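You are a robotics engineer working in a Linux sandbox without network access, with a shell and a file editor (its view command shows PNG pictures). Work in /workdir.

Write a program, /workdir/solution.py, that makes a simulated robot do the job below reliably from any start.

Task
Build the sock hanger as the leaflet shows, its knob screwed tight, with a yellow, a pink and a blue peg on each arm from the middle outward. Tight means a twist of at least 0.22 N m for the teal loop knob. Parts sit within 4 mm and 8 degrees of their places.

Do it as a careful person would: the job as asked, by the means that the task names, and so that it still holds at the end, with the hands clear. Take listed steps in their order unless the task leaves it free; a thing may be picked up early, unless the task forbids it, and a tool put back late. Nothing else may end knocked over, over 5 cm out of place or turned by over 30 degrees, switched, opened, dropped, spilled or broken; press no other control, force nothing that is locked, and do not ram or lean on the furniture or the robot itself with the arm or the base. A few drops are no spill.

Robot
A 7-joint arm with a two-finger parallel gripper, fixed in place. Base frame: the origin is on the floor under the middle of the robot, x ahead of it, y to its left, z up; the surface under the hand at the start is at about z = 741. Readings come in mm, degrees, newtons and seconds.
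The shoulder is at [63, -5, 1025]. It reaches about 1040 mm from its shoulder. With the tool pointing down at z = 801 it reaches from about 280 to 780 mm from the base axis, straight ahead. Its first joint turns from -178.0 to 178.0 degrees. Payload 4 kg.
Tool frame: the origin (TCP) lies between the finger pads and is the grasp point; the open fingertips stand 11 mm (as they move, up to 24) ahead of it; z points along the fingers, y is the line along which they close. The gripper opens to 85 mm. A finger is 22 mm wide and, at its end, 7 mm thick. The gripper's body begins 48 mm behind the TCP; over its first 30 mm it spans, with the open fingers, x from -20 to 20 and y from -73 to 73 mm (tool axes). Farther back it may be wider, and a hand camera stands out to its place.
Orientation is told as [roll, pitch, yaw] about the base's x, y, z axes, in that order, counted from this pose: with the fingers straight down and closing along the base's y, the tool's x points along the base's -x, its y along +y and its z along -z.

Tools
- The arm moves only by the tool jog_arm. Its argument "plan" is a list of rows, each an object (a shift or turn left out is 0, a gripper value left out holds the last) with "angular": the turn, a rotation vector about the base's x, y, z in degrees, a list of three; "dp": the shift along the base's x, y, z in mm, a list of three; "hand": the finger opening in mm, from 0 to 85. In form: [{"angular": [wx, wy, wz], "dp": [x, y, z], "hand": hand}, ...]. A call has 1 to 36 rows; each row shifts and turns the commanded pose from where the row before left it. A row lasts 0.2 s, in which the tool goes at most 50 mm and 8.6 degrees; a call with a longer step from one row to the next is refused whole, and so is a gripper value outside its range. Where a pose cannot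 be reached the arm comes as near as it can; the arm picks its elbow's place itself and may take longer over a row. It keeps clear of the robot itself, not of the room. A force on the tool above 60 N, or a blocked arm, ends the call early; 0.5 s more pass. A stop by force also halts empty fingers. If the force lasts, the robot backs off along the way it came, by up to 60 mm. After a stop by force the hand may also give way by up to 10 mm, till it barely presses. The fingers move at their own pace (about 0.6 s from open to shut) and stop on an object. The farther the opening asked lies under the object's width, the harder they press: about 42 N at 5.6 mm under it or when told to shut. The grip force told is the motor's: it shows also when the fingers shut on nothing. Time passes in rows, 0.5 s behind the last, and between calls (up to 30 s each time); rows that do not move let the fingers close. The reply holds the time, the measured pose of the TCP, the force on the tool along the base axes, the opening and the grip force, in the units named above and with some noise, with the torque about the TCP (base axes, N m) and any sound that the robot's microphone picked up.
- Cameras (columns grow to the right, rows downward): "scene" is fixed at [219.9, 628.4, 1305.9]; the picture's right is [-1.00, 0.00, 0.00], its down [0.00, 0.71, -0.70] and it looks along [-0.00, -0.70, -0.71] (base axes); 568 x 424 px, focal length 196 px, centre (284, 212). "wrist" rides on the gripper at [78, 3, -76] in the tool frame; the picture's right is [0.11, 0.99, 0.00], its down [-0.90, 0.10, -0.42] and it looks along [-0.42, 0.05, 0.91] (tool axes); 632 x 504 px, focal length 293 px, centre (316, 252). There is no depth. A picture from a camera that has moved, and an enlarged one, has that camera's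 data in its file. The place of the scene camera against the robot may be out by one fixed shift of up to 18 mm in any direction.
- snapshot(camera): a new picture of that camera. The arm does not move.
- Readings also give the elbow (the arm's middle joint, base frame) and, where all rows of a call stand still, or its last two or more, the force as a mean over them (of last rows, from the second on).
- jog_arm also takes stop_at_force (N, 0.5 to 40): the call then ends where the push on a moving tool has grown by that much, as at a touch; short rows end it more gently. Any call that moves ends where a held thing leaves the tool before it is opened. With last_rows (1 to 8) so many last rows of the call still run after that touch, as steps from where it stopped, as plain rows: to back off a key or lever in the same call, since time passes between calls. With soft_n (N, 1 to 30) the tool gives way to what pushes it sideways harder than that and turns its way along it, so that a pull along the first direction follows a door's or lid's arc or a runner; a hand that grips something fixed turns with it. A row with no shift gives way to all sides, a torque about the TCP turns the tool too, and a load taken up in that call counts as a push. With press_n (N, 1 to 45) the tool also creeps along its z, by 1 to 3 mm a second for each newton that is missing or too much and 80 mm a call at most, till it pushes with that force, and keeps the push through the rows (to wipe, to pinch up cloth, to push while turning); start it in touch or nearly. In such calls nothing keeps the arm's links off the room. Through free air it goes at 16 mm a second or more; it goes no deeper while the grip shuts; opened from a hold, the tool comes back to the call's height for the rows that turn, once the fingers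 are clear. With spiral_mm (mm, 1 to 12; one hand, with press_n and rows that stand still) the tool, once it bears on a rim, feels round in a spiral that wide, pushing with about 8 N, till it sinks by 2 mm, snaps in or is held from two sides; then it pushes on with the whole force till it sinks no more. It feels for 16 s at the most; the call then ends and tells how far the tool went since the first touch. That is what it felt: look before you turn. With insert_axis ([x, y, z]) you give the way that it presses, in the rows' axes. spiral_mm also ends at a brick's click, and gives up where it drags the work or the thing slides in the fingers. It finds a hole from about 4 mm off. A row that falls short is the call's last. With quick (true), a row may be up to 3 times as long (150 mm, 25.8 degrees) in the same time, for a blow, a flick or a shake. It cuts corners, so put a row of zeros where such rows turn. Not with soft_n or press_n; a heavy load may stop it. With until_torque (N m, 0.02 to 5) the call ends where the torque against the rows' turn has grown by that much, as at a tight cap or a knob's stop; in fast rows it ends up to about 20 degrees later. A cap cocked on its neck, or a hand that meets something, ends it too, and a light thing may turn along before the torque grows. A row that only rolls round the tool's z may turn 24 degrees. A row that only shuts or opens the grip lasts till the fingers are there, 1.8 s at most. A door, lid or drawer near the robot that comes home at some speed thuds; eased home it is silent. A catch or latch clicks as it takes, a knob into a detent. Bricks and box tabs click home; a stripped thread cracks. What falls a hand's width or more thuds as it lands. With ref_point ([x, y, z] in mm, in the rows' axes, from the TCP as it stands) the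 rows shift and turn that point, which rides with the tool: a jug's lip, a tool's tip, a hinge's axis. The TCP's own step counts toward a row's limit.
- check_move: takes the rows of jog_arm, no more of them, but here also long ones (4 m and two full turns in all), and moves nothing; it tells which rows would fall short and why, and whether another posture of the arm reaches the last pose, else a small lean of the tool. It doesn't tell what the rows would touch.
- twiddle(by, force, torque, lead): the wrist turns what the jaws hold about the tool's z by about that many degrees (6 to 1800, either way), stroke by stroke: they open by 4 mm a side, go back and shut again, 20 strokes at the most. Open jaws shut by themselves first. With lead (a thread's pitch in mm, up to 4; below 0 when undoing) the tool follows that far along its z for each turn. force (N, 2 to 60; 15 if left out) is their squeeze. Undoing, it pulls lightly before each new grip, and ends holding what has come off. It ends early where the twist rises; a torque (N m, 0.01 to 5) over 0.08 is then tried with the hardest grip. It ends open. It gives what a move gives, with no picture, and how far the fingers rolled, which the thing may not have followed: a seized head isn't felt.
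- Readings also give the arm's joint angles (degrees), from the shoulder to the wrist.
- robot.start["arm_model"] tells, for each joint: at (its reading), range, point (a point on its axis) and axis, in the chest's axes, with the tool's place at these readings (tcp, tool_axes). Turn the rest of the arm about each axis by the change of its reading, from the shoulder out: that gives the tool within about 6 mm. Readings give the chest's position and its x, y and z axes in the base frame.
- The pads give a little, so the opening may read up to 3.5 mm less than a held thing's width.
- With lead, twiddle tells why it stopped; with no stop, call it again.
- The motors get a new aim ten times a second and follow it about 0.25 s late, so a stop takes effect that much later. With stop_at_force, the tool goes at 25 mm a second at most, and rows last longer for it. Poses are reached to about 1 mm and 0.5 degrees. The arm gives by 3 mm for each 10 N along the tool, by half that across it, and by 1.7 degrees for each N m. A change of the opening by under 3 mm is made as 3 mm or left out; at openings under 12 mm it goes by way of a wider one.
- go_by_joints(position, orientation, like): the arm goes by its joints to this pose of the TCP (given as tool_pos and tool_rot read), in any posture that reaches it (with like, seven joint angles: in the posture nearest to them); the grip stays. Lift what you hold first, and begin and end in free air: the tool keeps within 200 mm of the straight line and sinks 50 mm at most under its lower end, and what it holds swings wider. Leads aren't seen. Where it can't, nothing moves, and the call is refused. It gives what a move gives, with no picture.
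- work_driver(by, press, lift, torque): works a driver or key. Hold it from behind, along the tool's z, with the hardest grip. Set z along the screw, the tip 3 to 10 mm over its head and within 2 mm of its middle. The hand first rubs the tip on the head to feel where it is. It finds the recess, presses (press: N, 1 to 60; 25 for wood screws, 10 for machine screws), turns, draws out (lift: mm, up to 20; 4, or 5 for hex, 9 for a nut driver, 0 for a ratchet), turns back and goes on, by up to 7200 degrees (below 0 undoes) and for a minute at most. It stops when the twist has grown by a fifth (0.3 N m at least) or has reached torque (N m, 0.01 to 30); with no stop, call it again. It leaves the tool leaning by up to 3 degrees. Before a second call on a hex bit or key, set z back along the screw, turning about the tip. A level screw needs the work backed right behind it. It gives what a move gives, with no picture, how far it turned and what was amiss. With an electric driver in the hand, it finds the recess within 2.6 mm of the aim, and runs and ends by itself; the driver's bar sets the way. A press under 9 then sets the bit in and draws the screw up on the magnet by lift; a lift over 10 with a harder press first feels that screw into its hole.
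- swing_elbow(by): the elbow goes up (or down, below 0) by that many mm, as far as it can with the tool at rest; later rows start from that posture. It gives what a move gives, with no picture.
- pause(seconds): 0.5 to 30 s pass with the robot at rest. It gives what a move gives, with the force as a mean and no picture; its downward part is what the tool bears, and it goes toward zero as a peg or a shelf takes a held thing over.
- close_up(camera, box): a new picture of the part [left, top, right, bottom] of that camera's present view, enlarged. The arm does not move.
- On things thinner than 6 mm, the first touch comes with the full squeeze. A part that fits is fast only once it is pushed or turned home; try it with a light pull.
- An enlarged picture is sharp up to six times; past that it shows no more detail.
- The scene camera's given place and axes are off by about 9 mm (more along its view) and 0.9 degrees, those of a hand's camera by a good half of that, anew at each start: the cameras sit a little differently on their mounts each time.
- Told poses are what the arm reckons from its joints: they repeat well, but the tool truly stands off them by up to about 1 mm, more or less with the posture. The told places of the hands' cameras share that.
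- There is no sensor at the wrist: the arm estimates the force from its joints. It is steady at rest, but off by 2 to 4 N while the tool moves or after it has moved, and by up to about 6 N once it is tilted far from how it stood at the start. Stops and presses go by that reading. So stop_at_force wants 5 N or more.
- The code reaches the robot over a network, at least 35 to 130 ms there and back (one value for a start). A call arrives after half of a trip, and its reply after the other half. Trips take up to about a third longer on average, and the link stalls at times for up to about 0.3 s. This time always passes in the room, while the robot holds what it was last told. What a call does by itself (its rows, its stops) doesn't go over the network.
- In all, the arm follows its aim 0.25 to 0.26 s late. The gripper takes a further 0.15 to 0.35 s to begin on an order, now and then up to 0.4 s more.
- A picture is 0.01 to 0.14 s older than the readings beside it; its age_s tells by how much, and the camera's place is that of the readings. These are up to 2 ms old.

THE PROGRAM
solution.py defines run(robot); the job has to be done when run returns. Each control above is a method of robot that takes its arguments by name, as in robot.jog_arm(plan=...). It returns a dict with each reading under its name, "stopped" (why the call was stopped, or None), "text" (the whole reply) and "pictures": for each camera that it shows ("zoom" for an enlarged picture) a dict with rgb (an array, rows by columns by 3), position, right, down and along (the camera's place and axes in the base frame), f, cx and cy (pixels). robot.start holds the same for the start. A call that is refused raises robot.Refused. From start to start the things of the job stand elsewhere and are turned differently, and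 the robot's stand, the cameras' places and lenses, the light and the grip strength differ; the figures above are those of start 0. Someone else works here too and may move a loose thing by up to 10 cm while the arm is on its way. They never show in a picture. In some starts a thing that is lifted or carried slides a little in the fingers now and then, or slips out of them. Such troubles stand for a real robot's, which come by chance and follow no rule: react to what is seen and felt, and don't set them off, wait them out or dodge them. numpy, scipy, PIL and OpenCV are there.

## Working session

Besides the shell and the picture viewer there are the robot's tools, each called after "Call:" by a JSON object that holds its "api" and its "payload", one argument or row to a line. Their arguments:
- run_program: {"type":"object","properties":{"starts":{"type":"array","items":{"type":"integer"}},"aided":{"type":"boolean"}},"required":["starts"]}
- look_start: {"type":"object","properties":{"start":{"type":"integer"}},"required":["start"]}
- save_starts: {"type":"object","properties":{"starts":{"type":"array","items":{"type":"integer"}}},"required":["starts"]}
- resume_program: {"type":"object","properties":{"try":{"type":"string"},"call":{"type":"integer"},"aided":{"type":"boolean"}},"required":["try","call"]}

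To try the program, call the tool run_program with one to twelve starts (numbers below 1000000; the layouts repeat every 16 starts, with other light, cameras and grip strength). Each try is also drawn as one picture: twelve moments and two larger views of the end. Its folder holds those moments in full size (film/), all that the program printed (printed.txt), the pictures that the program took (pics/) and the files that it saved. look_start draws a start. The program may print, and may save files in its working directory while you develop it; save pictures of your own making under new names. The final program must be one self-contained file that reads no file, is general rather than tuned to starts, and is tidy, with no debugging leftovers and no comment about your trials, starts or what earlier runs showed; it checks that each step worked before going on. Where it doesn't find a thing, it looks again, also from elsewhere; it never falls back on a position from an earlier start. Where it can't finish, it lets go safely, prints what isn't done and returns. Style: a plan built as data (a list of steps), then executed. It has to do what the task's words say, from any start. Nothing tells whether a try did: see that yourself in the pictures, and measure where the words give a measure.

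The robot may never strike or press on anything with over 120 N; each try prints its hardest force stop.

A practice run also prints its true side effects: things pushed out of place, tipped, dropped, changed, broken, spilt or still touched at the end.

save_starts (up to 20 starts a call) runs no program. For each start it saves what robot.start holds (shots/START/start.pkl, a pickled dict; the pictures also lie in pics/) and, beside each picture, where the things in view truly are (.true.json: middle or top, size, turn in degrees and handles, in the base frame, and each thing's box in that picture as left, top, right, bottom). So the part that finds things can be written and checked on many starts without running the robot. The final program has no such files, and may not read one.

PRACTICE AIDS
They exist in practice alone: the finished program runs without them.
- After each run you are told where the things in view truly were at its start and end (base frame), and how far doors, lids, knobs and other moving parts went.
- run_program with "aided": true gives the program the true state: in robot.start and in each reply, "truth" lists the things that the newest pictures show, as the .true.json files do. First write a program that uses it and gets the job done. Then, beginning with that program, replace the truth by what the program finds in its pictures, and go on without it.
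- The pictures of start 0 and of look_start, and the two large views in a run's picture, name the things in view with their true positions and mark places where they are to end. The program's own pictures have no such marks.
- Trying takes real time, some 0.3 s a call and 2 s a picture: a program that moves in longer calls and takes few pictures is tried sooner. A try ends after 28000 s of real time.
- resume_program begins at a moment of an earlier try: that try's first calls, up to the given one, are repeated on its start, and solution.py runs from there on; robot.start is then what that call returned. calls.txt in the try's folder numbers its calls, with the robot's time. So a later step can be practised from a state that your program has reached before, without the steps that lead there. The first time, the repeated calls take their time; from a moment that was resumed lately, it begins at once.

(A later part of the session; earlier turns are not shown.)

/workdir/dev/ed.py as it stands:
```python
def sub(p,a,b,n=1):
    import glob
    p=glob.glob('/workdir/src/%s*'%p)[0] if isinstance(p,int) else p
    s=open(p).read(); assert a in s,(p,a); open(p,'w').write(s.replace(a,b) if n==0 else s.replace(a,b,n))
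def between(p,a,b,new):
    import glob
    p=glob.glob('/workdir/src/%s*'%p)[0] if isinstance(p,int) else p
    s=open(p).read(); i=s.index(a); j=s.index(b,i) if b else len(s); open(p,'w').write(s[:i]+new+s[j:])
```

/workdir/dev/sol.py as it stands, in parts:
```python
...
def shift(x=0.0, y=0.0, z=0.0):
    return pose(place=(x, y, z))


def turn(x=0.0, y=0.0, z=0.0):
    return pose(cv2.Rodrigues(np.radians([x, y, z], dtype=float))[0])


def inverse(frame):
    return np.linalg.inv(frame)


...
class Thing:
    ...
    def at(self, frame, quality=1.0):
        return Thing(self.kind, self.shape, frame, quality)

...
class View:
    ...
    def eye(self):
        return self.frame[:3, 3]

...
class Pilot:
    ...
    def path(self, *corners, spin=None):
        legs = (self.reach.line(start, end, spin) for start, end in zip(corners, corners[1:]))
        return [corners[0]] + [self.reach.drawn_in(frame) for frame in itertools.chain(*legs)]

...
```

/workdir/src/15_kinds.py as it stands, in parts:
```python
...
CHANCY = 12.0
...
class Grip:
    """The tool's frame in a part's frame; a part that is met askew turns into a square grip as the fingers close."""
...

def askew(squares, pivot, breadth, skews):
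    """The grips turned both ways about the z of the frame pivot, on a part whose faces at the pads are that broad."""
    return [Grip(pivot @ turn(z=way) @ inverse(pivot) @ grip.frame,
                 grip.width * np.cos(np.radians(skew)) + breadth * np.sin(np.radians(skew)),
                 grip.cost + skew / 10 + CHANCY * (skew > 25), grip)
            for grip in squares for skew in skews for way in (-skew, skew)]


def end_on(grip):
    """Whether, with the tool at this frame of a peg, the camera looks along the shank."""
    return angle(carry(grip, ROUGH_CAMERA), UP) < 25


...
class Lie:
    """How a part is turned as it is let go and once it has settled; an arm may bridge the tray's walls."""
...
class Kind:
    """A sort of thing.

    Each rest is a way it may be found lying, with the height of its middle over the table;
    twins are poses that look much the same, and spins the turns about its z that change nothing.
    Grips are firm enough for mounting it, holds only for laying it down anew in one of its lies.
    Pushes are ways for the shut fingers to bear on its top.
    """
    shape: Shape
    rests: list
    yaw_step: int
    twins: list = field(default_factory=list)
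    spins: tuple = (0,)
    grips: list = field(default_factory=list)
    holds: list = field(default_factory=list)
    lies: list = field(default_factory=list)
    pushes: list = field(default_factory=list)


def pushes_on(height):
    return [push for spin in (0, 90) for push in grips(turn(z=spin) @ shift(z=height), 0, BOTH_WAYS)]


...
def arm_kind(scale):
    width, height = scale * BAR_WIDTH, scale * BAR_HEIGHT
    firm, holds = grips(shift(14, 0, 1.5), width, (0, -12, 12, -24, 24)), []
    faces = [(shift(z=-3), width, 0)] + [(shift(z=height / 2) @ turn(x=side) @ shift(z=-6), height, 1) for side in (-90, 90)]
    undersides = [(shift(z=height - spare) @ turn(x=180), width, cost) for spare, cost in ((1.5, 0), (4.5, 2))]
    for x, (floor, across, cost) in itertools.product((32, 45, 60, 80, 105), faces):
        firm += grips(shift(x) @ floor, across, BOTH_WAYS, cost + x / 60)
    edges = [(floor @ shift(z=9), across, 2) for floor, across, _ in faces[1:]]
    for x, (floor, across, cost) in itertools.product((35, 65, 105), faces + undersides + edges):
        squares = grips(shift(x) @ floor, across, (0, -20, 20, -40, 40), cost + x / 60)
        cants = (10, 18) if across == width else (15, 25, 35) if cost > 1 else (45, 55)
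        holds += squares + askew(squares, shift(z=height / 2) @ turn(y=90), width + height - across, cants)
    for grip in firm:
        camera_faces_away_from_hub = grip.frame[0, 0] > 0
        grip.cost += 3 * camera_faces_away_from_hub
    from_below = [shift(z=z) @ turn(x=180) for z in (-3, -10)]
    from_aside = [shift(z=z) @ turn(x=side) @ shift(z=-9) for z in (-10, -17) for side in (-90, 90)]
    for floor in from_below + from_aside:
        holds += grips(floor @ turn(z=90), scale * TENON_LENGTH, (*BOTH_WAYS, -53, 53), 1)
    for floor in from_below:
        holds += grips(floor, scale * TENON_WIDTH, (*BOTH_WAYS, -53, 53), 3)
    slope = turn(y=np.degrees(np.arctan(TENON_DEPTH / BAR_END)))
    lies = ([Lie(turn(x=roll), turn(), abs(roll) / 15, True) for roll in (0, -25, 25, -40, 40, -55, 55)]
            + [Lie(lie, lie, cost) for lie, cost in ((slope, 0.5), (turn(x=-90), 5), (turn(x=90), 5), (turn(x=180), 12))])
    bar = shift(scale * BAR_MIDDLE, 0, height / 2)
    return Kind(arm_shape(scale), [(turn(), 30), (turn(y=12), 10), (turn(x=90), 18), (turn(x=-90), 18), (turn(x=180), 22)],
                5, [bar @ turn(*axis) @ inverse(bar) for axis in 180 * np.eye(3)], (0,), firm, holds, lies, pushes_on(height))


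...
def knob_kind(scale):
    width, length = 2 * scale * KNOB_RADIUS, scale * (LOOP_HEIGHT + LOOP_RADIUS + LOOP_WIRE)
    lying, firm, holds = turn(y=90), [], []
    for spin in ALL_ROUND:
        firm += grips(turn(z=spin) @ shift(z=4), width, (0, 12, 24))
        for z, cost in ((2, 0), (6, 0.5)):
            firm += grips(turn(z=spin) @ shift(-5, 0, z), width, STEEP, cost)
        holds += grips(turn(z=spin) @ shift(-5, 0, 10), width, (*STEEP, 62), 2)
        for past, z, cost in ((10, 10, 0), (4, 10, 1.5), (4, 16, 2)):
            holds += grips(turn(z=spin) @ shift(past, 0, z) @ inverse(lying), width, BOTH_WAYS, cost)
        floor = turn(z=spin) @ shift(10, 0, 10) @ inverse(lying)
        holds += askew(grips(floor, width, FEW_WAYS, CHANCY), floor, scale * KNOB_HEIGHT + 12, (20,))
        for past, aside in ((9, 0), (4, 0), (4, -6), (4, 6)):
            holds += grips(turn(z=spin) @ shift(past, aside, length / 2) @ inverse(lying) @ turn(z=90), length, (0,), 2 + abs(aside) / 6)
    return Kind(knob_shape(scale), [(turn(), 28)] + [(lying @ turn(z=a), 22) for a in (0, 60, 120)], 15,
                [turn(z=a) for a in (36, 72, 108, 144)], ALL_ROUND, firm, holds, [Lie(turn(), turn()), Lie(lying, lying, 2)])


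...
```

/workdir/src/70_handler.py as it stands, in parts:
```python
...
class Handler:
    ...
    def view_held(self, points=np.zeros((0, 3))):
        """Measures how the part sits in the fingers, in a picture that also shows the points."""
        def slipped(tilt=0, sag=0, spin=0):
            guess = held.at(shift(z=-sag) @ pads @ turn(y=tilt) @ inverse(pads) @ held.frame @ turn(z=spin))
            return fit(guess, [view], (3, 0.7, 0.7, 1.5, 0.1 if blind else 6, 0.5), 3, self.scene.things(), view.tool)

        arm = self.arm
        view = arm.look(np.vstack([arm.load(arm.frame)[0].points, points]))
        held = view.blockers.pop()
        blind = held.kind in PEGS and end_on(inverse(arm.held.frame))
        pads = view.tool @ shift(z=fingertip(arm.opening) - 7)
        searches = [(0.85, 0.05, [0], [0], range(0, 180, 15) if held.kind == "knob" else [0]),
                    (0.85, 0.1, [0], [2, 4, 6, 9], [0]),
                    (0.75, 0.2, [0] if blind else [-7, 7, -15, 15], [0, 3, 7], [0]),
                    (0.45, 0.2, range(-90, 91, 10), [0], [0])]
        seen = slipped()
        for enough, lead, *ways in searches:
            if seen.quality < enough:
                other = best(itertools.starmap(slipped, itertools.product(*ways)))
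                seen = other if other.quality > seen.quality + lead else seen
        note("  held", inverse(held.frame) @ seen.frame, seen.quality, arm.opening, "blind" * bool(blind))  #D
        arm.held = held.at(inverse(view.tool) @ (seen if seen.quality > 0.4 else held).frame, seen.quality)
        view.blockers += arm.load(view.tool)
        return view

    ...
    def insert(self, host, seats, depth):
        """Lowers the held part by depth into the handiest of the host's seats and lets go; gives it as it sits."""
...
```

```bash
cd /workdir && cat src/60_scout.py; cat dev/t63.py; cat dev/dv.py
```

```text
# ---------------------------------------------------------------- finding things

KIT = {"arm": 4, "cover": 1, "knob": 1, **dict.fromkeys(PEGS, 4)}
SWEEPS = [(520, (70, 47, 24, 1)), (440, (-50, -25, 0, 25, 50, 75))]
ROUND_THE_HUB = [(270, 210), (270, 270), (200, 210), (90, 210), (90, 270), (150, 240)]


class Scout:
    """Looks about and keeps the scene up to date."""

    def __init__(self, pilot):
        self.pilot, self.arm, self.scene = pilot, pilot.arm, pilot.scene
        self.overviews = []

    def survey(self):
        """Finds the stand, the leaflet, the rack and the tray, with the parts on them."""
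        self.arm.grip(85)
        self.overviews = []
        wanted = {"leaflet": self.find_leaflet, "rack": self.find_rack, "tray": self.find_tray}
        for radius, bearings in SWEEPS:
            for heading in bearings:
                self.pilot.travel(shift(*self.arm.reach.shoulder[:2], self.scene.table + 390) @ turn(z=heading)
                                  @ shift(radius) @ turn(y=-10) @ turn(z=-90) @ DOWN)
                self.overviews.append(self.arm.look())
            try:
                if not self.scene.hanger:
                    self.find_stand()
                for name, finder in wanted.items():
                    if name not in self.scene.fixtures:
                        self.scene.fixtures[name] = finder()
                return
            except Trouble as trouble:
                print(f"Looking again, as {trouble}.")
        raise Trouble("the kit was not found")

    def find_stand(self):
        """Finds the stand and, on it, the camera's seat and colour cast and the kit's size."""
        arm, scene = self.arm, self.scene
        sightings = [(view, find_hub(view, (*view.eye[:2], ROUGH_TABLE + HUB_HEIGHT), 330)) for view in self.overviews]
        if not any(hub for _, hub in sightings):
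            raise Trouble("the stand is not in sight")
        top, close = best(hub for _, hub in sightings if hub).frame[:3, 3], []
        for spin, distance in 3 * ROUND_THE_HUB:
            close.append(self.pilot.look_at(top + circle(55, 0), distance, close[-4:], [spin]))
            hub = find_hub(close[-1], top, 70)
            sightings += [(close[-1], hub)] if hub else []
            hub = hub or find_hub(arm.look(), top, 180)
            top = hub.frame[:3, 3] if hub else top
            sightings = [(view, hub) for view, hub in sightings if hub and np.linalg.norm((hub.frame[:3, 3] - top)[:2]) < 35]
            if sum(view in close for view, _ in sightings) >= 5:
                fix, hub, scale, sway = calibrate(sightings)
                note("calibrate", len(sightings), fix, hub, scale * 100, sway)  #D
                if sway < 1.5 and abs(scale - 1) < 0.1:
                    break
                sightings = sightings[-4:]
        else:
            raise Trouble("the views of the stand do not agree")
        scene.hanger = {"stand": Thing("stand", stand_shape(scale), hub),
                        "foot": Thing("foot", foot_shape(scale), hub @ shift(z=-scale * HUB_HEIGHT))}
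        scene.table, scene.scale, scene.kinds = hub[2, 3] - scale * HUB_HEIGHT, scale, kinds_of(scale)
        close = [view for view, _ in sightings[-5:]]
        for view in close:
            view.correct(fix, 1)
        white = np.median(colours_at(carry(hub, scale * circle(HUB_RADIUS - 3, 0)), close), axis=0)
        arm.fix, arm.balance = fix, white.mean() / white
        for view in self.overviews:
            view.correct(fix, arm.balance)

    def find_leaflet(self):
        leaflet = find_leaflet(self.overviews, np.r_[self.scene.stand.middle[:2], self.scene.table])
        if leaflet.quality < 0.5:
            raise Trouble("the leaflet is not in sight")
        return leaflet

    def under(self, view):
        return np.r_[view.eye[:2], self.scene.table]

    def find_rack(self):
        def likeliest(racks, views):
            return max(racks, key=lambda rack: 8 * rack.quality + len(scene.pegs_on(rack, views)))

        scene = self.scene
        racks = [rack for view in self.overviews for rack in scene.mats("rack", [view], self.under(view), 420)]
        if not racks:
            raise Trouble("the rack is not in sight")
        rack = likeliest(racks, self.overviews)
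        for enough in (12, 9):
            views = self.two_views(rack.middle + 35 * UP, 160)
            rack = likeliest([fit(rack.at(rack.frame @ shift(x)), views, ON_TABLE, 8) for x in range(-96, 97, 8)], views)
            pegs = scene.pegs_on(rack, views)
            note("rack", rack.frame, rack.quality, len(pegs))  #D
            if len(pegs) >= enough:
                break
        else:
            raise Trouble("the pegs are not in sight")
        for name in {peg.kind for peg in pegs}:
            heads = np.vstack([carry(peg.frame, ON_HEAD) for peg in pegs if peg.kind == name])
            learn_tint(scene.kinds[name].shape, colours_at(heads, views))
            note("tint", name, scene.kinds[name].shape.tint)  #D
        scene.loose += pegs
        return rack

    def find_tray(self):
        scene = self.scene
        arms = [fit(guess, [view]) for view in self.overviews
                for guess in scene.spots("arm", [view], self.under(view), 380)[:12]]
        if not arms or best(arms).quality < 0.4:
            raise Trouble("the arms are not in sight")
        middle = np.median([arm.middle for arm in arms if arm.quality > 0.75 * best(arms).quality], axis=0)
        middle += 35 * self.arm.reach.outward(middle)
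        views = self.two_views(middle, 220)
        for name in ("arm", "cover", "knob"):
            self.take_stock(name, views, middle, 260)
        trays = scene.mats("tray", views, middle, 260)
        if not trays or best(trays).quality < 0.5:
            raise Trouble("the tray is not in sight")
        scene.fixtures["post"] = Thing("post", post_shape(scene.scale), best(trays).frame)
        return best(trays)

    def two_views(self, middle, radius):
        views = []
        for _ in range(2):
            views.append(self.pilot.look_at(middle + circle(radius, 0, 16), 170 + 0.85 * radius, views,
                                            but=self.scene.loose))
        return views

    def missing(self, name):
        return KIT[name] - sum(thing.kind == name for thing in self.scene.things() + self.arm.load(self.arm.frame))

    def take_stock(self, name, views, middle, half):
        """Notes the parts of a kind that the views show, with a closer look at doubtful ones."""
        scene = self.scene
        for part in scene.find(name, views, middle, half):
            if not self.missing(name):
                break
            if part.quality < 0.8:
                closer = self.two_views(part.middle, part.radius + 25)
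                part = best([scene.settled(part, closer)] + scene.find(name, closer, part.middle, part.radius + 40))
            note("stock", name, part.frame, part.quality)  #D
            if part.quality > 0.6:
                scene.loose.append(part.at(scene.rested(part)))

    def restock(self, near):
        """Looks round a point, then elsewhere, till every part of the kit is accounted for."""
        scene = self.scene
        tray, rack = (scene.fixtures[name].middle for name in ("tray", "rack"))
        low = [np.r_[place[:2], scene.table + 20] for place in (near, scene.stand.middle, tray, rack, *near + circle(210, 0, 6))]
        for middle in low[:4] + [scene.stand.middle + 45 * UP, rack + 77 * UP] + low[4:]:
            try:
                views = self.two_views(middle, 170)
            except Trouble:
                continue
            scene.track(scene.fixtures["tray"], [scene.fixtures["post"]], views)
            scene.track(scene.fixtures["rack"], list(filter(scene.hangs, scene.loose)), views)
            for part in list(scene.loose):
                core, others = carry(part.frame, part.shape.core), scene.things(part)
                if not scene.hangs(part) and all(view.shows(core, others).mean() > 0.5 for view in views):
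                    seen = scene.polished(scene.settled(part, views, part), views, part)
                    part.frame = scene.rested(seen)
                    if seen.quality < 0.6:
                        scene.loose.remove(part)
            for peg in scene.pegs_on(scene.fixtures["rack"], views):
                known = any(np.linalg.norm(peg.middle - part.middle) < 15 for part in scene.loose)
                if self.missing(peg.kind) and not known and scene.refit(peg, views, HANGING).quality > 0.55:
                    scene.loose.append(peg)
            for name in filter(self.missing, KIT):
                self.take_stock(name, views, middle, 200)
            if not any(map(self.missing, KIT)):
                return

    def check_hanger(self, glance=False):
        """Makes sure of where the hanger stands; tells whether it has been moved.

        A glance is skipped where the camera has no good view of it.
        """
        scene, before = self.scene, self.scene.stand.frame
        points = np.vstack([carry(thing.frame, thing.shape.case.points) for thing in scene.hanger.values()])
        if glance and self.arm.vantage(self.arm.frame).shows(scene.hanger["foot"].points).mean() < 0.6:
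            return False
        seen = scene.fit_hanger(before, [self.arm.look(points)])
        note("  hanger", inverse(before) @ seen.frame, seen.quality)  #D
        if seen.quality > 0.6 and glance:
            return False
        for _ in range(2):
            if seen.quality < 0.6:
                seen = scene.find_hanger(self.two_views(before[:3, 3], 260))
                note("  hanger sought", inverse(before) @ seen.frame, seen.quality)  #D
        if seen.quality < 0.5:
            raise Trouble("the stand is not in sight")
        scene.move_hanger(seen.frame)
        return max(gap(before, seen.frame)) > 3
from dv import *
s=state('028_start56',197); sc=s.scene; sc.loose=[p for p in sc.loose if p.kind!='arm']; ims=[]
for a,b in ((222,226),(230,234),(270,274)):
    vs=[s.v(a),s.v(b)]; mid=np.r_[(513,664) if a<260 else (541,132),sc.table+20]
    sp=sc.spots('arm',vs,mid,200); print(a,[(desc(t.frame).round().astype(int).tolist(),round(float(t.quality),2)) for t in sp[:6]])
    F=sc.find('arm',vs,mid,200); print('found',[(desc(t.frame),t.quality,fill(t,vs,sc.things())) for t in F])
    ims+=[draw(v,F[:1]+[sc.fixtures['tray']],sc.things(sc.fixtures['tray'])) for v in vs]+[cv2.cvtColor(np.uint8(255*likeness(vs[1].rgb,sc.kinds['arm'].shape)),cv2.COLOR_GRAY2BGR)]
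mont(ims,3,'/tmp/m.png',520)
import sys,pickle,glob,json,os
sys.path.insert(0,'/workdir/dev')
os.system('python3 /workdir/dev/build.py')
import sol
from sol import *
from mont import mont
np.set_printoptions(linewidth=200,suppress=True,precision=2)
def draw(view,things,others=(),col=(0,0,255)):
    im=np.clip(view.rgb[:,:,::-1],0,255).astype(np.uint8).copy()
    for t in things:
        eye=carry(inverse(t.frame),view.eye); per=view.focus/np.linalg.norm(eye-t.shape.middle)
        p,a,o=contour(t.shape,eye,max(.5,5/per)); P=carry(t.frame,p); k=view.shows(P,others)
        for u,kk in zip(view.project(P),k):
            if abs(u).max()<3000: cv2.circle(im,(int(u[0]*16),int(u[1]*16)),14,col if kk else (255,128,0),-1,cv2.LINE_AA,4)
        u=view.project(t.middle)
        if abs(u).max()<3000: cv2.putText(im,'%.2f'%t.quality,(int(u[0]),int(u[1])),0,.5,(255,255,255),1)
    return im
def desc(T): return np.r_[T[:3,3],Rotation.from_matrix(T[:3,:3]).as_euler('xyz',degrees=True)].round(2)
def toolof(r): return pose(Rotation.from_euler('xyz',r['tool_rot'],degrees=True).as_matrix()@np.diag([-1.,1,-1]),r['tool_pos'])
from scipy.spatial import cKDTree
def fit_dims(names,cases,rounds=4,reach=1.0,verbose=True):
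    """cases: (make(), frame, views)"""
    x0=np.array([getattr(sol,n) for n in names],float); x=x0.copy(); frames=[c[1] for c in cases]
    def setp(x):
        for n,v in zip(names,x): setattr(sol,n,float(v))
    for it in range(rounds):
        setp(x); H=np.eye(len(x))/4; g=(x-x0)/4; allr=[]
        for ci,(make,_,views) in enumerate(cases):
            t=fit(Thing('x',make(),frames[ci]),views,reach=1.5); frames[ci]=t.frame
            obs=[]
            for v in views:
                e=find_edges(t,v,reach if it<rounds-1 else reach/2); C=carry(inverse(v.frame)@t.frame,e.points); C=C-e.planes*(C*e.planes).sum(1)[:,None]; k=e.weights>.5; obs.append(C[k]/C[k,2:])
            def res(shape,m):
                out=[]
                for k,(v,o) in enumerate(zip(views,obs)):
                    F=shift(*(m[3+3*k:6+3*k] if k else (0,0,0)))@t.frame@nudge(m); M=inverse(v.frame)@F
                    p,a,_=contour(shape,inverse(M)[:3,3],.25); C=carry(M,p); A=a@M[:3,:3].T
                    j=cKDTree(C[:,:2]/C[:,2:]).query(o[:,:2])[1]; out.append(((o*C[j,2:]-C[j])*A[j]).sum(1))
                return np.concatenate(out)
            n=3+3*len(views); sh=make(); r=res(sh,np.zeros(n)); allr.append(r)
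            Jp=np.array([(res(sh,.02*np.eye(n)[i])-r)/.02 for i in range(n)]).T; Jx=[]
            for i in range(len(x)):
                setp(x+.02*np.eye(len(x))[i]); Jx.append((res(make(),np.zeros(n))-r)/.02)
            setp(x); Jx=np.array(Jx).T
            tol=[.5,.3,.15,.1,.1,.1,.1][it]
            w=(1/(1+(r/tol)**2)**2/.2**2)*(abs(Jx).max(1)<3)*(abs(Jp).max(1)<4)
            Hp=Jp.T@(Jp*w[:,None])+np.diag(np.r_[np.full(6,.01),np.full(n-6,1/.09)]); B=Jx.T@(Jp*w[:,None])
            H+=Jx.T@(Jx*w[:,None])-B@np.linalg.solve(Hp,B.T); g+=Jx.T@(r*w)-B@np.linalg.solve(Hp,Jp.T@(r*w))
        x=x-np.linalg.solve(H,g)
    setp(x); sd=np.sqrt(np.diag(np.linalg.inv(H)))
    print(', '.join('%s=%.2f(%.2f)'%a for a in zip(names,x,sd)),'| med',np.median(abs(np.concatenate(allr))).round(3))
    return [fit(Thing('x',c[0](),f),c[2],reach=1) for c,f in zip(cases,frames)]
class Log:
    def __init__(s,d):
        if isinstance(d,int): d=glob.glob('/workdir/runs/%03d_*'%d)[0]
        s.d=d; s.L=pickle.load(open(d+'/log.pkl','rb')); s.files={}
        fs=sorted(glob.glob(d+'/pics/*.png'),key=lambda f:int(os.path.basename(f).split('_')[0]))
        fs=[f for f in fs if not os.path.basename(f).startswith('000_')]
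        s.pics=[i for i,(n,kw,r) in enumerate(s.L) if i and r['pictures']]
        s.files=dict(zip(s.pics,fs[-len(s.pics):] if len(fs)-len(s.pics) in (1,2) else fs))
    def pic(s,i):
        p=dict(list(s.L[i][2]['pictures'].values())[0]); p['rgb']=cv2.imread(s.files[i])[:,:,::-1].copy(); return p
    def reading(s,i):
        while 'tool_pos' not in s.L[i][2]: i-=1
        return s.L[i][2]
    def view(s,i,fix=np.eye(4),bal=(1,1,1)):
        v=View(s.pic(i),fix,bal); r=s.reading(i); v.tool=toolof(r); v.blockers=[Thing('fingers',finger_shape(round(r['opening'])),v.tool)]; return v
def surveys():
    cal=pickle.load(open('/workdir/dev/cal.pkl','rb'))
    for d,(fix,hub,scale) in cal.items():
        L=Log(d); vs=[L.view(i,fix) for i in L.pics[7:13]]
        w=colours_at(carry(hub,scale*np.vstack([circle(35,1.5),circle(35,-146),circle(55,-146)])),vs+[L.view(i,fix) for i in L.pics[1:4]],[Thing('s',stand_shape(scale),hub)]); L.nw=(w.max(1)<248).sum(); w=np.median(w[w.max(1)<248],0); bal=w.mean()/w
        L.V=[L.view(i,fix,bal) for i in L.pics[:15]]; L.hub=hub; L.scale=scale; L.table=hub[2,3]-HUB_HEIGHT*scale; L.T=L.L[0][2]['truth']; L.n=int(d.split('start')[1]); L.white=w
        yield L
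class End(BaseException): pass
class Replay:
    class Refused(Exception): pass
    def __init__(s,d,stop=None): s.log=Log(d); s.i=0; s.start=s.log.L[0][2]; s.stop=stop or len(s.log.L)-1
    def __getattr__(s,name):
        def call(**kw):
            s.i+=1
            if s.i>s.stop or s.log.L[s.i][0]!=name: raise End(s.i)
            r=dict(s.log.L[s.i][2])
            if 'refused' in r: raise s.Refused(r['refused'])
            if r['pictures']: r['pictures']={list(r['pictures'])[0]:s.log.pic(s.i)}
            return r
        return call
def hsv(c): return cv2.cvtColor(np.float32(c).reshape(1,-1,3),cv2.COLOR_RGB2HSV)[0]*[1,100,1]
def state(d,call=None):
    """scout with the last state saved at or before call"""
    d=d if '/' in d else '/workdir/runs/'+d
    ns=sorted(int(os.path.basename(f)[5:-4]) for f in glob.glob(d+'/state[0-9]*.pkl')); n=max(k for k in ns if call is None or k<=call)
    R=Replay(d); R.i=0
    while R.log.L[R.i+1][0]!='snapshot': R.i+=1
    arm=Arm(R); sc=Scene(); L=R.log; arm.reading=L.reading(call or n)
    arm.fix,arm.balance,s,sc.table,(fx,lo,bu),held=pickle.load(open(d+'/state%d.pkl'%n,'rb')); sc.scale=s; sc.kinds=kinds_of(s)
    def mk(k,f): return Thing(k,stand_shape(s) if k=='stand' else foot_shape(s) if k=='foot' else post_shape(s) if k=='post' else leaflet_shape() if k=='leaflet' else sc.kinds[k].shape,f)
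    sc.fixtures={n:mk(k,f) for n,k,f in fx}; sc.loose=[mk(k,f) for n,k,f in lo]; sc.hanger={n:mk(k,f) for n,k,f in bu}; arm.held=held and mk(*held)
    sc.fixtures['post']=mk('post',sc.fixtures['tray'].frame)
    for k,t in (pickle.load(open(d+'/tints.pkl','rb')) if os.path.exists(d+'/tints.pkl') else {}).items(): sc.kinds[k].shape.tint=t
    S=Scout(Pilot(arm,sc)); S.L=L; S.v=lambda i:L.view(i,arm.fix,arm.balance); return S
def zoomed(view,things,others=(),reach=None,size=560,margin=12):
    """crop round things, with model contour and found edges"""
    p=view.project(np.vstack([t.points for t in things])); p=np.clip(p,0,view.size); a=p.min(0)-margin; n=(np.ptp(p,axis=0)+2*margin).max(); k=size/n
    im=cv2.warpAffine(np.clip(view.rgb[:,:,::-1],0,255).astype(np.uint8),np.float32([[k,0,-a[0]*k],[0,k,-a[1]*k]]),(size,size),flags=cv2.INTER_CUBIC)
    for t in things:
        e=find_edges(t,view,reach or 1,[o for o in (*others,*things) if o is not t]); P=carry(t.frame,e.points); m=e.misses(inverse(view.frame)@t.frame)
        Q=P-(e.planes@view.frame[:3,:3].T)*m[:,None]
        for u,q,w in zip((view.project(P)-a)*k,(view.project(Q)-a)*k,e.weights):
            cv2.circle(im,(int(u[0]*16),int(u[1]*16)),18,(0,0,255),-1,cv2.LINE_AA,4)
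            if reach and w>.3: cv2.circle(im,(int(q[0]*16),int(q[1]*16)),18,(0,255,0) if w>.8 else (255,0,0),-1,cv2.LINE_AA,4)
    cv2.putText(im,' '.join('%.2f'%t.quality for t in things[:4]),(5,20),0,.6,(0,255,255),2)
    return im
```

```bash
cd /workdir && cat src/80_builder.py
```

```text
# ---------------------------------------------------------------- the plan

TIGHT = 0.22
STRONG = 29.0
THREAD_PITCH = 1.25


@dataclass(frozen=True)
class Place:
    """Where a part belongs on its host, and how deep it goes in."""
    name: str
    kind: str
    host: str
    depth: float
    x: float = 0.0
    z: float = 0.0
    yaw: float = 0.0

    def seat(self, scale):
        return turn(z=self.yaw) @ shift(scale * self.x, 0, scale * self.z)

    def home(self, scene):
        return scene.hanger[self.host].frame @ self.seat(scene.scale)

    def model(self, scene):
        return Thing(self.kind, scene.kinds[self.kind].shape, self.home(scene))


def goals_at(places, scene):
    return [Goal(place.home(scene) @ turn(z=spin)) for place in places for spin in scene.kinds[place.kind].spins]


@dataclass(frozen=True)
class Step:
    """A method of the builder, with the places that it concerns."""
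    title: str
    action: str
    places: tuple = ()


SOCKETS = tuple(Place(f"arm {side + 1}", "arm", "stand", TENON_DEPTH, SOCKET_OFFSET, yaw=90 * side) for side in range(4))
COVER = Place("cover", "cover", "stand", STUD_HEIGHT - BAR_HEIGHT, z=BAR_HEIGHT)
KNOB_STARTED = Place("knob", "knob", "stand", KNOB_LEAD_IN, z=STUD_HEIGHT - KNOB_LEAD_IN)
KNOB = Place("knob", "knob", "stand", 0, z=BAR_HEIGHT + COVER_HEIGHT)
SLOTS = [tuple(Place(f"{peg} on {socket.name}", peg, socket.name, SHANK_LENGTH, SLOT_FIRST + rank * SLOT_PITCH, BAR_HEIGHT)
               for socket in SOCKETS) for rank, peg in enumerate(PEGS)]
WHOLE = (*SOCKETS, COVER, KNOB, *itertools.chain(*SLOTS))

PLAN = [
    Step("find the kit", "survey"),
    Step("clear the ground under the hanger", "clear_ground", (*SOCKETS, COVER, KNOB_STARTED, *itertools.chain(*SLOTS))),
    Step("set the four arms into the hub", "mount", SOCKETS),
    Step("lay the cover on the arms", "mount", (COVER,)),
    Step("set the knob on the stud", "mount", (KNOB_STARTED,)),
    Step("screw the knob tight", "tighten", (*SOCKETS, COVER, KNOB)),
    Step("hang a yellow peg in each inner slot", "mount", SLOTS[0]),
    Step("hang a pink peg in each middle slot", "mount", SLOTS[1]),
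    Step("hang a blue peg in each outer slot", "mount", SLOTS[2]),
    Step("leave the hanger where it stood", "put_back"),
    Step("set the arms square", "straighten", SOCKETS),
    Step("check the whole hanger", "review", WHOLE),
]


def surely_tight(twists):
    """Whether the latest measures of the twist lie above the mark by more than their noise explains."""
    return any(np.mean(twists[-count:]) - 0.19 / np.sqrt(count) > TIGHT for count in range(2, len(twists) + 1))


class Builder:
    """Carries out the steps of the plan."""

    def __init__(self, robot):
        self.arm, self.scene = Arm(robot), Scene()
        self.pilot = Pilot(self.arm, self.scene)
        self.scout = Scout(self.pilot)
        self.handler = Handler(self.scout)
        self.planner = self.handler.planner
        self.clamped = False
        self.left_sites = []

    @property
    def handle(self):
        return self.scene.hanger["knob" if self.clamped else "stand"]

    def perform(self, step):
        """Does a step; after a mishap it takes stock and tries again, as long as it gets on."""
        mishaps = []
        while True:
            try:
                if mishaps and step.places:
                    self.recover(step.places)
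                return getattr(self, step.action)(*step.places)
            except Trouble as trouble:
                mishaps.append(len(self.scene.hanger))
                if mishaps.count(mishaps[-1]) > 5:
                    raise
                print(f"Trying again to {step.title}, as {trouble}.")

    def recover(self, places):
        self.handler.unload()
        near = self.arm.frame[:3, 3]
        self.step_back()
        empty = [place for place in places if place.name not in self.scene.hanger and self.scout.missing(place.kind)]
        views = self.view_hanger() if empty else []
        for place in empty:
            part = self.sighting(place, views)
            if part and self.scout.missing(place.kind):
                self.scene.hanger[place.name] = part
                self.inspect(place, views)
        self.scout.restock(near)

    def survey(self):
        self.scout.survey()
        note("scale", self.scene.scale * 100, "table", self.scene.table, "fix", self.arm.fix)  #D

    def foresee(self, filled):
        """A planner for the scene as it will be once these places are filled."""
        later = self.planner.without(*(part for part in self.scene.loose if any(part.kind == place.kind for place in filled)))
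        for place in filled:
            later.scene.hanger[place.name] = place.model(later.scene)
        return later

    def clear_ground(self, *places):
        """Moves those parts aside that the growing hanger would keep the hand from."""
        for part in list(self.scene.loose):
            own = [place for place in places if place.kind == part.kind]
            later = self.foresee(places[:places.index(own[0])])
            if part in self.scene.loose and not later.can_take(part) and self.planner.can_take(part):
                self.shift_for_grip([part], goals_at(own, later.scene), later)

    def mount(self, *places):
        """Fills those places that are empty."""
        def awkward(part):
            return part.frame[2, 2] < 0.7 or np.linalg.norm((part.middle - scene.stand.middle)[:2]) < 200

        scene, name = self.scene, places[0].kind
        for _ in range(len(places) + 6):
            empty = [place for place in places if place.name not in scene.hanger]
            if not empty:
                return
            save_state(self.scout, name)  #D
            parts, goals = [part for part in scene.loose if part.kind == name], goals_at(empty, scene)
            move = self.planner.choose(filter(awkward, parts), goals) or self.planner.choose(parts, goals)
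            if not move:
                if parts and (self.shift_for_grip(parts, goals) or self.make_room(parts, goals)):
                    continue
                raise Trouble(f"the {name} is out of the hand's reach" if parts else f"one {name} is missing")
            place = min(empty, key=lambda place: gap(place.home(scene), move.goal.frame)[0])
            host, seats = scene.hanger[place.host], [place.seat(scene.scale) @ turn(z=spin) for spin in scene.kinds[name].spins]
            self.handler.take(move)
            scene.hanger[place.name] = self.handler.insert(host, seats, scene.scale * place.depth)
            self.inspect(place, [self.arm.look(scene.hanger[place.name].points, 15)])
        raise Trouble(f"no grip suits the {name}")

    def shift_for_grip(self, parts, goals, later=None):
        """Lays one of the parts down anew, if it can then be gripped as the goals require."""
        move = next(filter(None, (self.planner.stopover(part, goals, later) for part in parts)), None)
        if move:
            self.handler.take(move)
            self.handler.set_down([move.goal])
            self.scout.restock(move.goal.frame[:3, 3])
        return bool(move)

    def make_room(self, parts, goals):
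        """Sets the hanger a little aside, if that lets the hand get at one of the parts."""
        site = self.planner.sidestep(self.handle, parts, goals)
        if site is not None:
            left = self.scene.stand.frame
            self.handler.carry_hanger(self.handle, site)
            self.left_sites.append(left)
            self.step_back()
            self.scout.restock(parts[0].middle)
        return site is not None

    def put_back(self):
        while self.left_sites:
            self.handler.carry_hanger(self.handle, self.left_sites[-1])
            self.step_back()
            if max(gap(self.scene.stand.frame, self.left_sites[-1])) > 10:
                raise Trouble("the hanger is not back at its site")
            self.left_sites.pop()

    def sighting(self, place, views):
        """The part that the views show in its place or part way in, or None."""
        scene = self.scene
        part = scene.hanger.get(place.name, place.model(scene))
        seen = scene.locate(part, views, (2, 2, 2, 3, 3, 5), [rise * UP for rise in np.arange(5, place.depth - 8, 6)])
        note("  sighting", place.name, inverse(place.home(self.scene)) @ seen.frame, seen.quality)  #D
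        return seen if seen.quality > 0.5 else None

    def seated(self, place, part):
        """Whether the part sits in its place, but for its play; arms and cover sag a little till they are clamped."""
        home, spins = place.home(self.scene), self.scene.kinds[place.kind].spins
        skews = [gap(home @ turn(z=spin), part.frame)[1] for spin in spins]
        skew = angle(home[:3, 2], part.frame[:3, 2]) if len(spins) > 2 else min(skews)
        leeway = 2.7 if place.kind in PEGS else 4 if self.clamped else 6
        return np.linalg.norm(part.middle - part.at(home @ turn(z=yaw_between(home, part.frame))).middle) < leeway and skew < 8

    def inspect(self, place, views):
        """Makes sure that a part sits in its place, with a closer look and a push if need be."""
        scene, part = self.scene, self.scene.hanger[place.name]
        seen = self.sighting(place, views)
        for closer in range(3):
            if seen and self.seated(place, seen) and (closer or seen.quality > 0.65):
                break
            if closer:
                if not seen or seen.frame[2, 2] < 0.95 or not scene.kinds[place.kind].pushes:
                    break
                part.frame = seen.frame
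                self.handler.push_home(part, place.home(scene))
            self.step_back()
            seen = self.sighting(place, self.scout.two_views(part.middle, part.radius + 10))
        part.frame = (seen or part).frame
        if not seen or not self.seated(place, seen):
            if place.kind in PEGS or not self.clamped:
                del scene.hanger[place.name]
                scene.loose += [part] if seen else []
            raise Trouble(f"the {place.name} is not in its place")
        if self.clamped:
            self.square_up()

    def square_up(self):
        """Notes that the clamped parts lie level in their places; only their turn about the vertical has play."""
        for place in WHOLE:
            if place.name in self.scene.hanger:
                part = self.scene.hanger[place.name]
                part.frame = shift(*place.home(self.scene)[:3, 3]) @ turn(z=bearing(part.frame[:3, 0]))

    def step_back(self):
        self.pilot.rise()
        self.arm.grip(85)
        self.scout.check_hanger()

    def view_hanger(self):
        views = self.scout.two_views(self.scene.stand.frame[:3, 3], 180)
        seen = self.scene.fit_hanger(self.scene.stand.frame, views)
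        if seen.quality > 0.6:
            self.scene.move_hanger(seen.frame)
        return views

    def reach_for_knob(self, knob, grips):
        """Brings the fingers round the knob with that grip which leaves the wrist room to turn."""
        knob.frame = shift(*self.scene.stand.frame[:2, 3], knob.frame[2, 3]) @ turn(z=bearing(knob.frame[:3, 0]))
        grip = cheapest([(abs(self.arm.reach.joints(knob.frame @ grip.frame)[6] - 60), grip) for grip in grips],
                        lambda grip: 0 if self.planner.play(knob, grip) else np.inf)
        if not grip:
            raise Trouble("the hand has no room over the knob")
        self.handler.reach_for(knob, grip, (1, 1, 1, 0.01, 0.01, 10))
        return grip

    def turn_body(self, knob):
        """Runs the knob down its thread and turns it on by small steps; tells whether that has made it tight."""
        arm, twists = self.arm, []
        grip = self.reach_for_knob(knob, [grip for grip in self.scene.kinds["knob"].grips if grip.frame[2, 2] < -0.999])
        if any(arm.do("twiddle", by=720, force=20, torque=0.1, lead=THREAD_PITCH)["stopped"] for _ in range(6)):
            start = pose((knob.frame @ grip.frame)[:3, :3], arm.frame[:3, 3])
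            while len(twists) < 12 and not surely_tight(twists):
                arm.follow(arm.reach.line(arm.frame, start, arm.spin_to(start)))
                twists.append(arm.wring(grip.width))
            self.square_up()
        note("twists", np.array(twists), arm.strength)  #D
        return surely_tight(twists) and arm.strength > STRONG

    def turn_loop(self, knob):
        """Turns the knob on by its loop, like a wing nut; tells whether that has made it tight."""
        scale, twists = self.scene.scale, []
        grip = self.reach_for_knob(knob, grips(shift(z=scale * KNOB_HEIGHT + 2.5), 2 * scale * LOOP_WIRE, (0,)))
        while len(twists) < 6 and not surely_tight(twists):
            twists.append(self.arm.wring(grip.width))
        note("twists by loop", np.array(twists), self.arm.strength)  #D
        return surely_tight(twists)

    def tighten(self, *clamped):
        """Screws the knob tight by its round body, and by its loop as well where the fingers are too weak for that."""
        scene, knob = self.scene, self.scene.hanger["knob"]
        save_state(self.scout, "tighten")  #D
        for way in (self.turn_body, self.turn_loop):
            tight = way(knob)
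            self.handler.back_off()
            self.step_back()
            views = self.view_hanger()
            knob.frame = best(fit(knob.at(knob.frame @ turn(z=yaw)), views, (1, 1, 3, 1, 1, 15), 3, scene.things(knob))
                              for yaw in range(0, 180, 20)).frame
            if tight:
                break
        else:
            raise Trouble("the knob does not get tight")
        self.clamped = True
        for place in clamped:
            self.inspect(place, views)

    def straighten(self, *places):
        """Swings those arms back that stand to one side within the play of their sockets."""
        scene = self.scene
        for leeway in (0.9, 1.3, 2.5, 2.5):
            self.step_back()
            views = self.view_hanger()
            for place in places:
                self.inspect(place, views)
            turns = {place: yaw_between(scene.hanger[place.name].frame, place.home(scene)) for place in places}
            note("turns", np.array(list(turns.values())))  #D
            crooked = [place for place in places if abs(turns[place]) > leeway]
            if not crooked:
                return
            for place in crooked:
                self.handler.swivel(scene.hanger[place.name], turns[place])
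                scene.hanger[place.name].frame = place.home(scene)
                self.square_up()
        raise Trouble("an arm stays askew")

    def review(self, *places):
        """Looks the hanger over, after hanging up any peg that has come off."""
        for place in places:
            self.mount(place)
        self.step_back()
        views = self.view_hanger()
        for place in places:
            self.inspect(place, views)

    def stand_clear(self):
        self.handler.unload()
        with contextlib.suppress(Trouble):
            self.put_back()
        self.pilot.rise()
        self.arm.grip(85)
        self.arm.slide(self.arm.reach.drawn_in(shift(z=60) @ self.arm.frame))


def run(robot):
    builder, steps = Builder(robot), list(PLAN)
    try:
        while steps:
            builder.perform(steps[0])
            steps.pop(0)
        print("The hanger is built.")
    except Trouble as trouble:
        print(f"Stopped, as {trouble}. Not done: {'; '.join(step.title for step in steps)}.")
    try:
        builder.stand_clear()
    except Trouble as trouble:
        print(f"The hand is not clear, as {trouble}.")
```

```bash
cd /workdir && cat src/00_head.py | sed -n 1,87p; cat dev/t65.py; grep -n "BAR_\|TENON" src/10_shapes.py | head -20
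```

```text
"""Builds the standing sock hanger: four arms, the cover, the knob, then twelve pegs.

Every thing is a union of convex solids. Its pose comes from fitting that model's edges to
pictures of the wrist camera, which is first calibrated on the hub. The same models serve to
choose grips that are in reach and clear of the surroundings. Lengths are mm, angles degrees.
"""
import contextlib
import copy
import functools
import itertools
from dataclasses import dataclass, field

import cv2
import numpy as np
from scipy.optimize import least_squares
from scipy.spatial import ConvexHull
from scipy.spatial.distance import cdist
from scipy.spatial.transform import Rotation

UP = np.array([0.0, 0.0, 1.0])
DOWN = np.diag([-1.0, 1.0, -1.0, 1.0])
ROUGH_TABLE = 741.0
ROUGH_CAMERA = (78.0, 0.0, -76.0)


class Trouble(Exception):
    """A step did not work out."""


# ---------------------------------------------------------------- poses

def pose(rotation=np.eye(3), place=(0, 0, 0)):
    frame = np.eye(4)
    frame[:3, :3] = rotation
    frame[:3, 3] = place
    return frame


def shift(x=0.0, y=0.0, z=0.0):
    return pose(place=(x, y, z))


def turn(x=0.0, y=0.0, z=0.0):
    return pose(cv2.Rodrigues(np.radians([x, y, z], dtype=float))[0])


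def inverse(frame):
    return np.linalg.inv(frame)


def carry(frame, points):
    return np.asarray(points, float) @ frame[:3, :3].T + frame[:3, 3]


def unit(vectors):
    return vectors / (np.linalg.norm(vectors, axis=-1, keepdims=True) + 1e-12)


def turn_between(start, end):
    """The rotation vector, in base axes, that takes one frame's axes to the other's."""
    return Rotation.from_matrix(end[:3, :3] @ start[:3, :3].T).as_rotvec(degrees=True)


def gap(start, end):
    """Distance and angle between two frames."""
    return np.linalg.norm(end[:3, 3] - start[:3, 3]), np.linalg.norm(turn_between(start, end))


def angle(a, b):
    return np.degrees(np.arccos(np.clip(unit(a) @ unit(b), -1, 1)))


def swing(a, b):
    """The shortest rotation that takes direction a to direction b."""
    return turn(*(unit(np.cross(a, b)) * angle(a, b)))


def bearing(vector):
    return np.degrees(np.arctan2(vector[1], vector[0]))


def wrap(degrees):
    return (degrees + 180) % 360 - 180


def yaw_between(start, end):
    return wrap(bearing(end[:3, 0]) - bearing(start[:3, 0]))
from dv import *
import re,collections
C=collections.defaultdict(list)
for f in sorted(glob.glob('/workdir/runs/0[12]*/out.txt')):
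    last=None
    for l in open(f):
        m=re.match(r'\[(\d+)\] take (\w+(?: peg)?) \[(.*?)\] grip \[(.*?)\] ([\d.]+) ([\d.]+)',l)
        if m:
            P,G=[pose(Rotation.from_euler('xyz',v[3:],degrees=True).as_matrix(),v[:3]) for v in (np.array(m[k].split(),float) for k in (3,4))]
            y=G[:3,1]; ax=np.argmax(abs(y)); cant=np.degrees(np.arccos(min(1,abs(y[ax])))); up=P[2,:3]; u=np.argmax(abs(up))
            kind=m[2].split()[-1]; last=((kind,'up'+'-+'[int(up[u]>0)]+'xyz'[u] if kind=='arm' else 'lying'*int(u!=2),'close '+'xyz'[ax] if kind in('arm','peg') else 'long'*int(ax==2),round(cant/3)*3 if kind in('arm','peg') else 0),float(m[5]),f.split('/')[-2].replace('start','')+':'+m[1])
        m=re.match(r'\[(\d+)\]\s+shut ([\d.]+)',l)
        if m and last: C[last[0]].append((round(float(m[2])-last[1],1),last[2])); last=None
for k,v in sorted(C.items()): print(k,len(v),[x for x in v if abs(x[0])>2 or k[3]][:12])
137:BAR_START, BAR_END, BAR_WIDTH, BAR_HEIGHT, BAR_ROUNDING = -9.1, 144.9, 25.1, 11.4, 4.8
138:BAR_MIDDLE = (BAR_START + BAR_END) / 2
139:TENON_LENGTH, TENON_WIDTH, TENON_DEPTH, TENON_CHAMFER = 13.5, 15.4, 23.1, 1.9
173:    bar = [rectangle(BAR_END - BAR_START, BAR_WIDTH, z, BAR_MIDDLE, BAR_ROUNDING) for z in (0, BAR_HEIGHT)]
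174:    tenon = [rectangle(TENON_LENGTH - 2 * cut, TENON_WIDTH - 2 * cut, z)
175:             for cut, z in ((0, 1), (0, TENON_CHAMFER - TENON_DEPTH), (TENON_CHAMFER, -TENON_DEPTH))]
177:             for slot in range(3) for z, facing in ((BAR_HEIGHT, 1), (0, -1))]
```

```bash
cd /workdir && python3 dev/t65.py 2>&1 | tail -60
```

```text
('arm', 'up+y', 'close z', 0) 9 []
('arm', 'up+z', 'close y', 0) 311 [(-26.0, '020_1:97'), (-26.0, '024_43:45'), (-25.9, '028_56:113'), (3.4, '028_65:109')]
('arm', 'up+z', 'close y', 9) 8 [(1.7, '011_9:101'), (1.5, '013_9:139'), (1.5, '016_4:191'), (1.4, '019_13:100'), (1.7, '019_15:145'), (1.3, '019_2:78'), (1.3, '019_8:150'), (1.0, '019_9:143')]
('arm', 'up+z', 'close y', 15) 13 [(1.5, '020_10:201'), (2.1, '020_11:132'), (1.9, '021_27:131'), (0.5, '021_8:137'), (2.0, '021_9:137'), (1.0, '024_40:138'), (2.0, '024_41:139'), (1.8, '024_42:170'), (2.0, '024_43:143'), (2.2, '028_57:193'), (1.8, '028_58:186'), (1.8, '028_58:223')]
('arm', 'up+z', 'close y', 18) 5 [(2.4, '016_1:192'), (2.4, '019_10:165'), (2.4, '019_11:129'), (2.2, '019_15:172'), (2.2, '019_2:181')]
('arm', 'up+z', 'close y', 24) 8 [(2.6, '020_2:138'), (2.5, '024_34:196'), (-13.2, '026_46:132'), (2.2, '026_47:102'), (-24.3, '026_50:139'), (-12.8, '028_46:153'), (2.6, '028_62:129'), (2.6, '028_63:151')]
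('arm', 'up+z', 'close y', 33) 1 [(-13.9, '028_56:197')]
('arm', 'up-y', 'close z', 0) 5 []
('arm', 'up-z', 'close x', 0) 6 []
('arm', 'up-z', 'close y', 0) 3 []
('arm', 'up-z', 'close y', 33) 6 [(-9.9, '028_65:202'), (-9.9, '028_65:233'), (-9.6, '028_65:263'), (-9.9, '028_65:296'), (-9.9, '028_65:329'), (-9.6, '028_65:362')]
('arm', 'up-z', 'close z', 33) 1 [(2.2, '020_1:156')]
('cover', '', '', 0) 72 []
('knob', '', '', 0) 41 []
('knob', 'lying', '', 0) 42 [(-6.9, '024_42:251')]
('peg', '', 'close x', 0) 610 []
('peg', '', 'close y', 0) 46 []
('peg', 'lying', 'close x', 0) 3 []
('peg', 'lying', 'close y', 0) 5 []
('peg', 'lying', 'close y', 15) 1 [(-6.7, '028_58:642')]
('peg', 'lying', 'close z', 0) 2 []
```

```bash
cd /workdir && cat > /tmp/e.py <<'EOF'
import sys; sys.path.insert(0,'dev')
from ed import *
between(15,'def askew(','def end_on(','''def askew(squares, pivot, breadth, skews, yielding=True):
    """The grips turned both ways about the z of the frame pivot, on a part whose faces at the pads are that broad."""
    return [Grip(pivot @ turn(z=way) @ inverse(pivot) @ grip.frame,
                 grip.width * np.cos(np.radians(skew)) + breadth * np.sin(np.radians(skew)),
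                 grip.cost + skew / 10 + CHANCY * (skew > 25), grip if yielding else None)
            for grip in squares for skew in skews for way in (-skew, skew)]


''')
sub(15,'''        cants = (10, 18) if across == width else (15, 25, 35) if cost > 1 else (45, 55)
        holds += squares + askew(squares, shift(z=height / 2) @ turn(y=90), width + height - across, cants)
''','''        cants = (10, 16, 21) if across == width else (15, 25, 35) if cost > 1 else (45, 55)
        holds += squares + askew(squares, shift(z=height / 2) @ turn(y=90), width + height - across, cants, across < width)
''')
sub(15,'''    Pushes are ways for the shut fingers to bear on its top.
''','''    Pushes are ways for the shut fingers to bear on its top, and rolls ways for it to turn between them.
''')
sub(15,'''    pushes: list = field(default_factory=list)
''','''    pushes: list = field(default_factory=list)
    rolls: tuple = (turn(),)
''')
sub(15,'''5, [bar @ turn(*axis) @ inverse(bar) for axis in 180 * np.eye(3)], (0,), firm, holds, lies, pushes_on(height))''',
'''5, [bar @ turn(*axis) @ inverse(bar) for axis in 180 * np.eye(3)], (0,), firm, holds, lies, pushes_on(height),
                tuple(bar @ turn(x=roll) @ inverse(bar) for roll in range(-24, 25, 8)))''')
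sub(15,'''ALL_ROUND, firm, holds, [Lie(turn(), turn()), Lie(lying, lying, 2)])''','''ALL_ROUND, firm, holds, [Lie(turn(), turn()), Lie(lying, lying, 2)],
                rolls=tuple(turn(z=spin) for spin in range(0, 180, 15)))''')
sub(70,'''        def slipped(tilt=0, sag=0, spin=0):
            guess = held.at(shift(z=-sag) @ pads @ turn(y=tilt) @ inverse(pads) @ held.frame @ turn(z=spin))''','''        def slipped(tilt=0, sag=0, roll=turn()):
            guess = held.at(shift(z=-sag) @ pads @ turn(y=tilt) @ inverse(pads) @ held.frame @ roll)''')
between(70,'        searches = [','        seen = slipped()','''        searches = [(0.85, 0.05, [0], [0], self.scene.kinds[held.kind].rolls),
                    (0.85, 0.1, [0], [2, 4, 6, 9]),
                    (0.75, 0.2, [0] if blind else [-7, 7, -15, 15], [0, 3, 7]),
                    (0.45, 0.2, range(-90, 91, 10))]
''')
EOF
cat dev/ed.py; python3 /tmp/e.py; grep -n "def askew" -A8 src/15_kinds.py; grep -n "searches = " -A7 src/70_handler.py; cd dev && time python3 t63.py
```

```text
def sub(p,a,b,n=1):
    import glob
    p=glob.glob('/workdir/src/%s*'%p)[0] if isinstance(p,int) else p
    s=open(p).read(); assert a in s,(p,a); open(p,'w').write(s.replace(a,b) if n==0 else s.replace(a,b,n))
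def between(p,a,b,new):
    import glob
    p=glob.glob('/workdir/src/%s*'%p)[0] if isinstance(p,int) else p
    s=open(p).read(); i=s.index(a); j=s.index(b,i) if b else len(s); open(p,'w').write(s[:i]+new+s[j:])
34:def askew(squares, pivot, breadth, skews, yielding=True):
35-    """The grips turned both ways about the z of the frame pivot, on a part whose faces at the pads are that broad."""
36-    return [Grip(pivot @ turn(z=way) @ inverse(pivot) @ grip.frame,
37-                 grip.width * np.cos(np.radians(skew)) + breadth * np.sin(np.radians(skew)),
38-                 grip.cost + skew / 10 + CHANCY * (skew > 25), grip if yielding else None)
39-            for grip in squares for skew in skews for way in (-skew, skew)]
40-
41-
42-def end_on(grip):
69:        searches = [(0.85, 0.05, [0], [0], self.scene.kinds[held.kind].rolls),
70-                    (0.85, 0.1, [0], [2, 4, 6, 9]),
71-                    (0.75, 0.2, [0] if blind else [-7, 7, -15, 15], [0, 3, 7]),
72-                    (0.45, 0.2, range(-90, 91, 10))]
73-        seen = slipped()
74-        for enough, lead, *ways in searches:
75-            if seen.quality < enough:
76-                other = best(itertools.starmap(slipped, itertools.product(*ways)))
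222 [([466, 717, 767, -90, 0, -45], 0.83), ([469, 714, 767, -90, 0, -45], 0.8), ([477, 722, 767, 90, 0, -45], 0.74), ([565, 618, 767, 90, 0, 135], 0.72), ([576, 624, 767, -90, 0, 135], 0.69), ([568, 615, 767, 90, 0, 135], 0.67)]
  righted 43.58
found [(array([467.58, 716.72, 769.94, -65.08,  -0.05, -45.4 ]), np.float64(0.9114986624982623), np.float32(0.98498166))]
230 [([468, 716, 767, -90, 0, -45], 0.85), ([567, 617, 767, 90, 0, 135], 0.74), ([469, 718, 767, -90, 0, -45], 0.62), ([475, 723, 767, 90, 0, -45], 0.55), ([566, 621, 767, 90, 0, 135], 0.53), ([572, 624, 767, -90, 0, 135], 0.53)]
  righted 72.52
found [(array([467.61, 716.94, 769.69, -65.38,  -0.04, -45.4 ]), np.float64(0.9600124475028781), np.float32(1.0))]
270 [([605, 158, 767, 90, 0, -160], 0.79), ([605, 160, 767, 90, 0, -160], 0.79), ([601, 160, 767, 90, 0, -160], 0.79), ([603, 160, 767, 90, 0, -160], 0.79), ([603, 161, 767, 90, 0, -160], 0.79), ([601, 171, 767, -90, 0, -160], 0.76)]
  righted 80.95
found [(array([ 604.14,  160.73,  761.08,   90.38,   -0.07, -160.06]), np.float64(0.9351300597190857), np.float32(0.97414595))]
real	0m27.102s
user	0m26.854s
sys	0m0.362s
```

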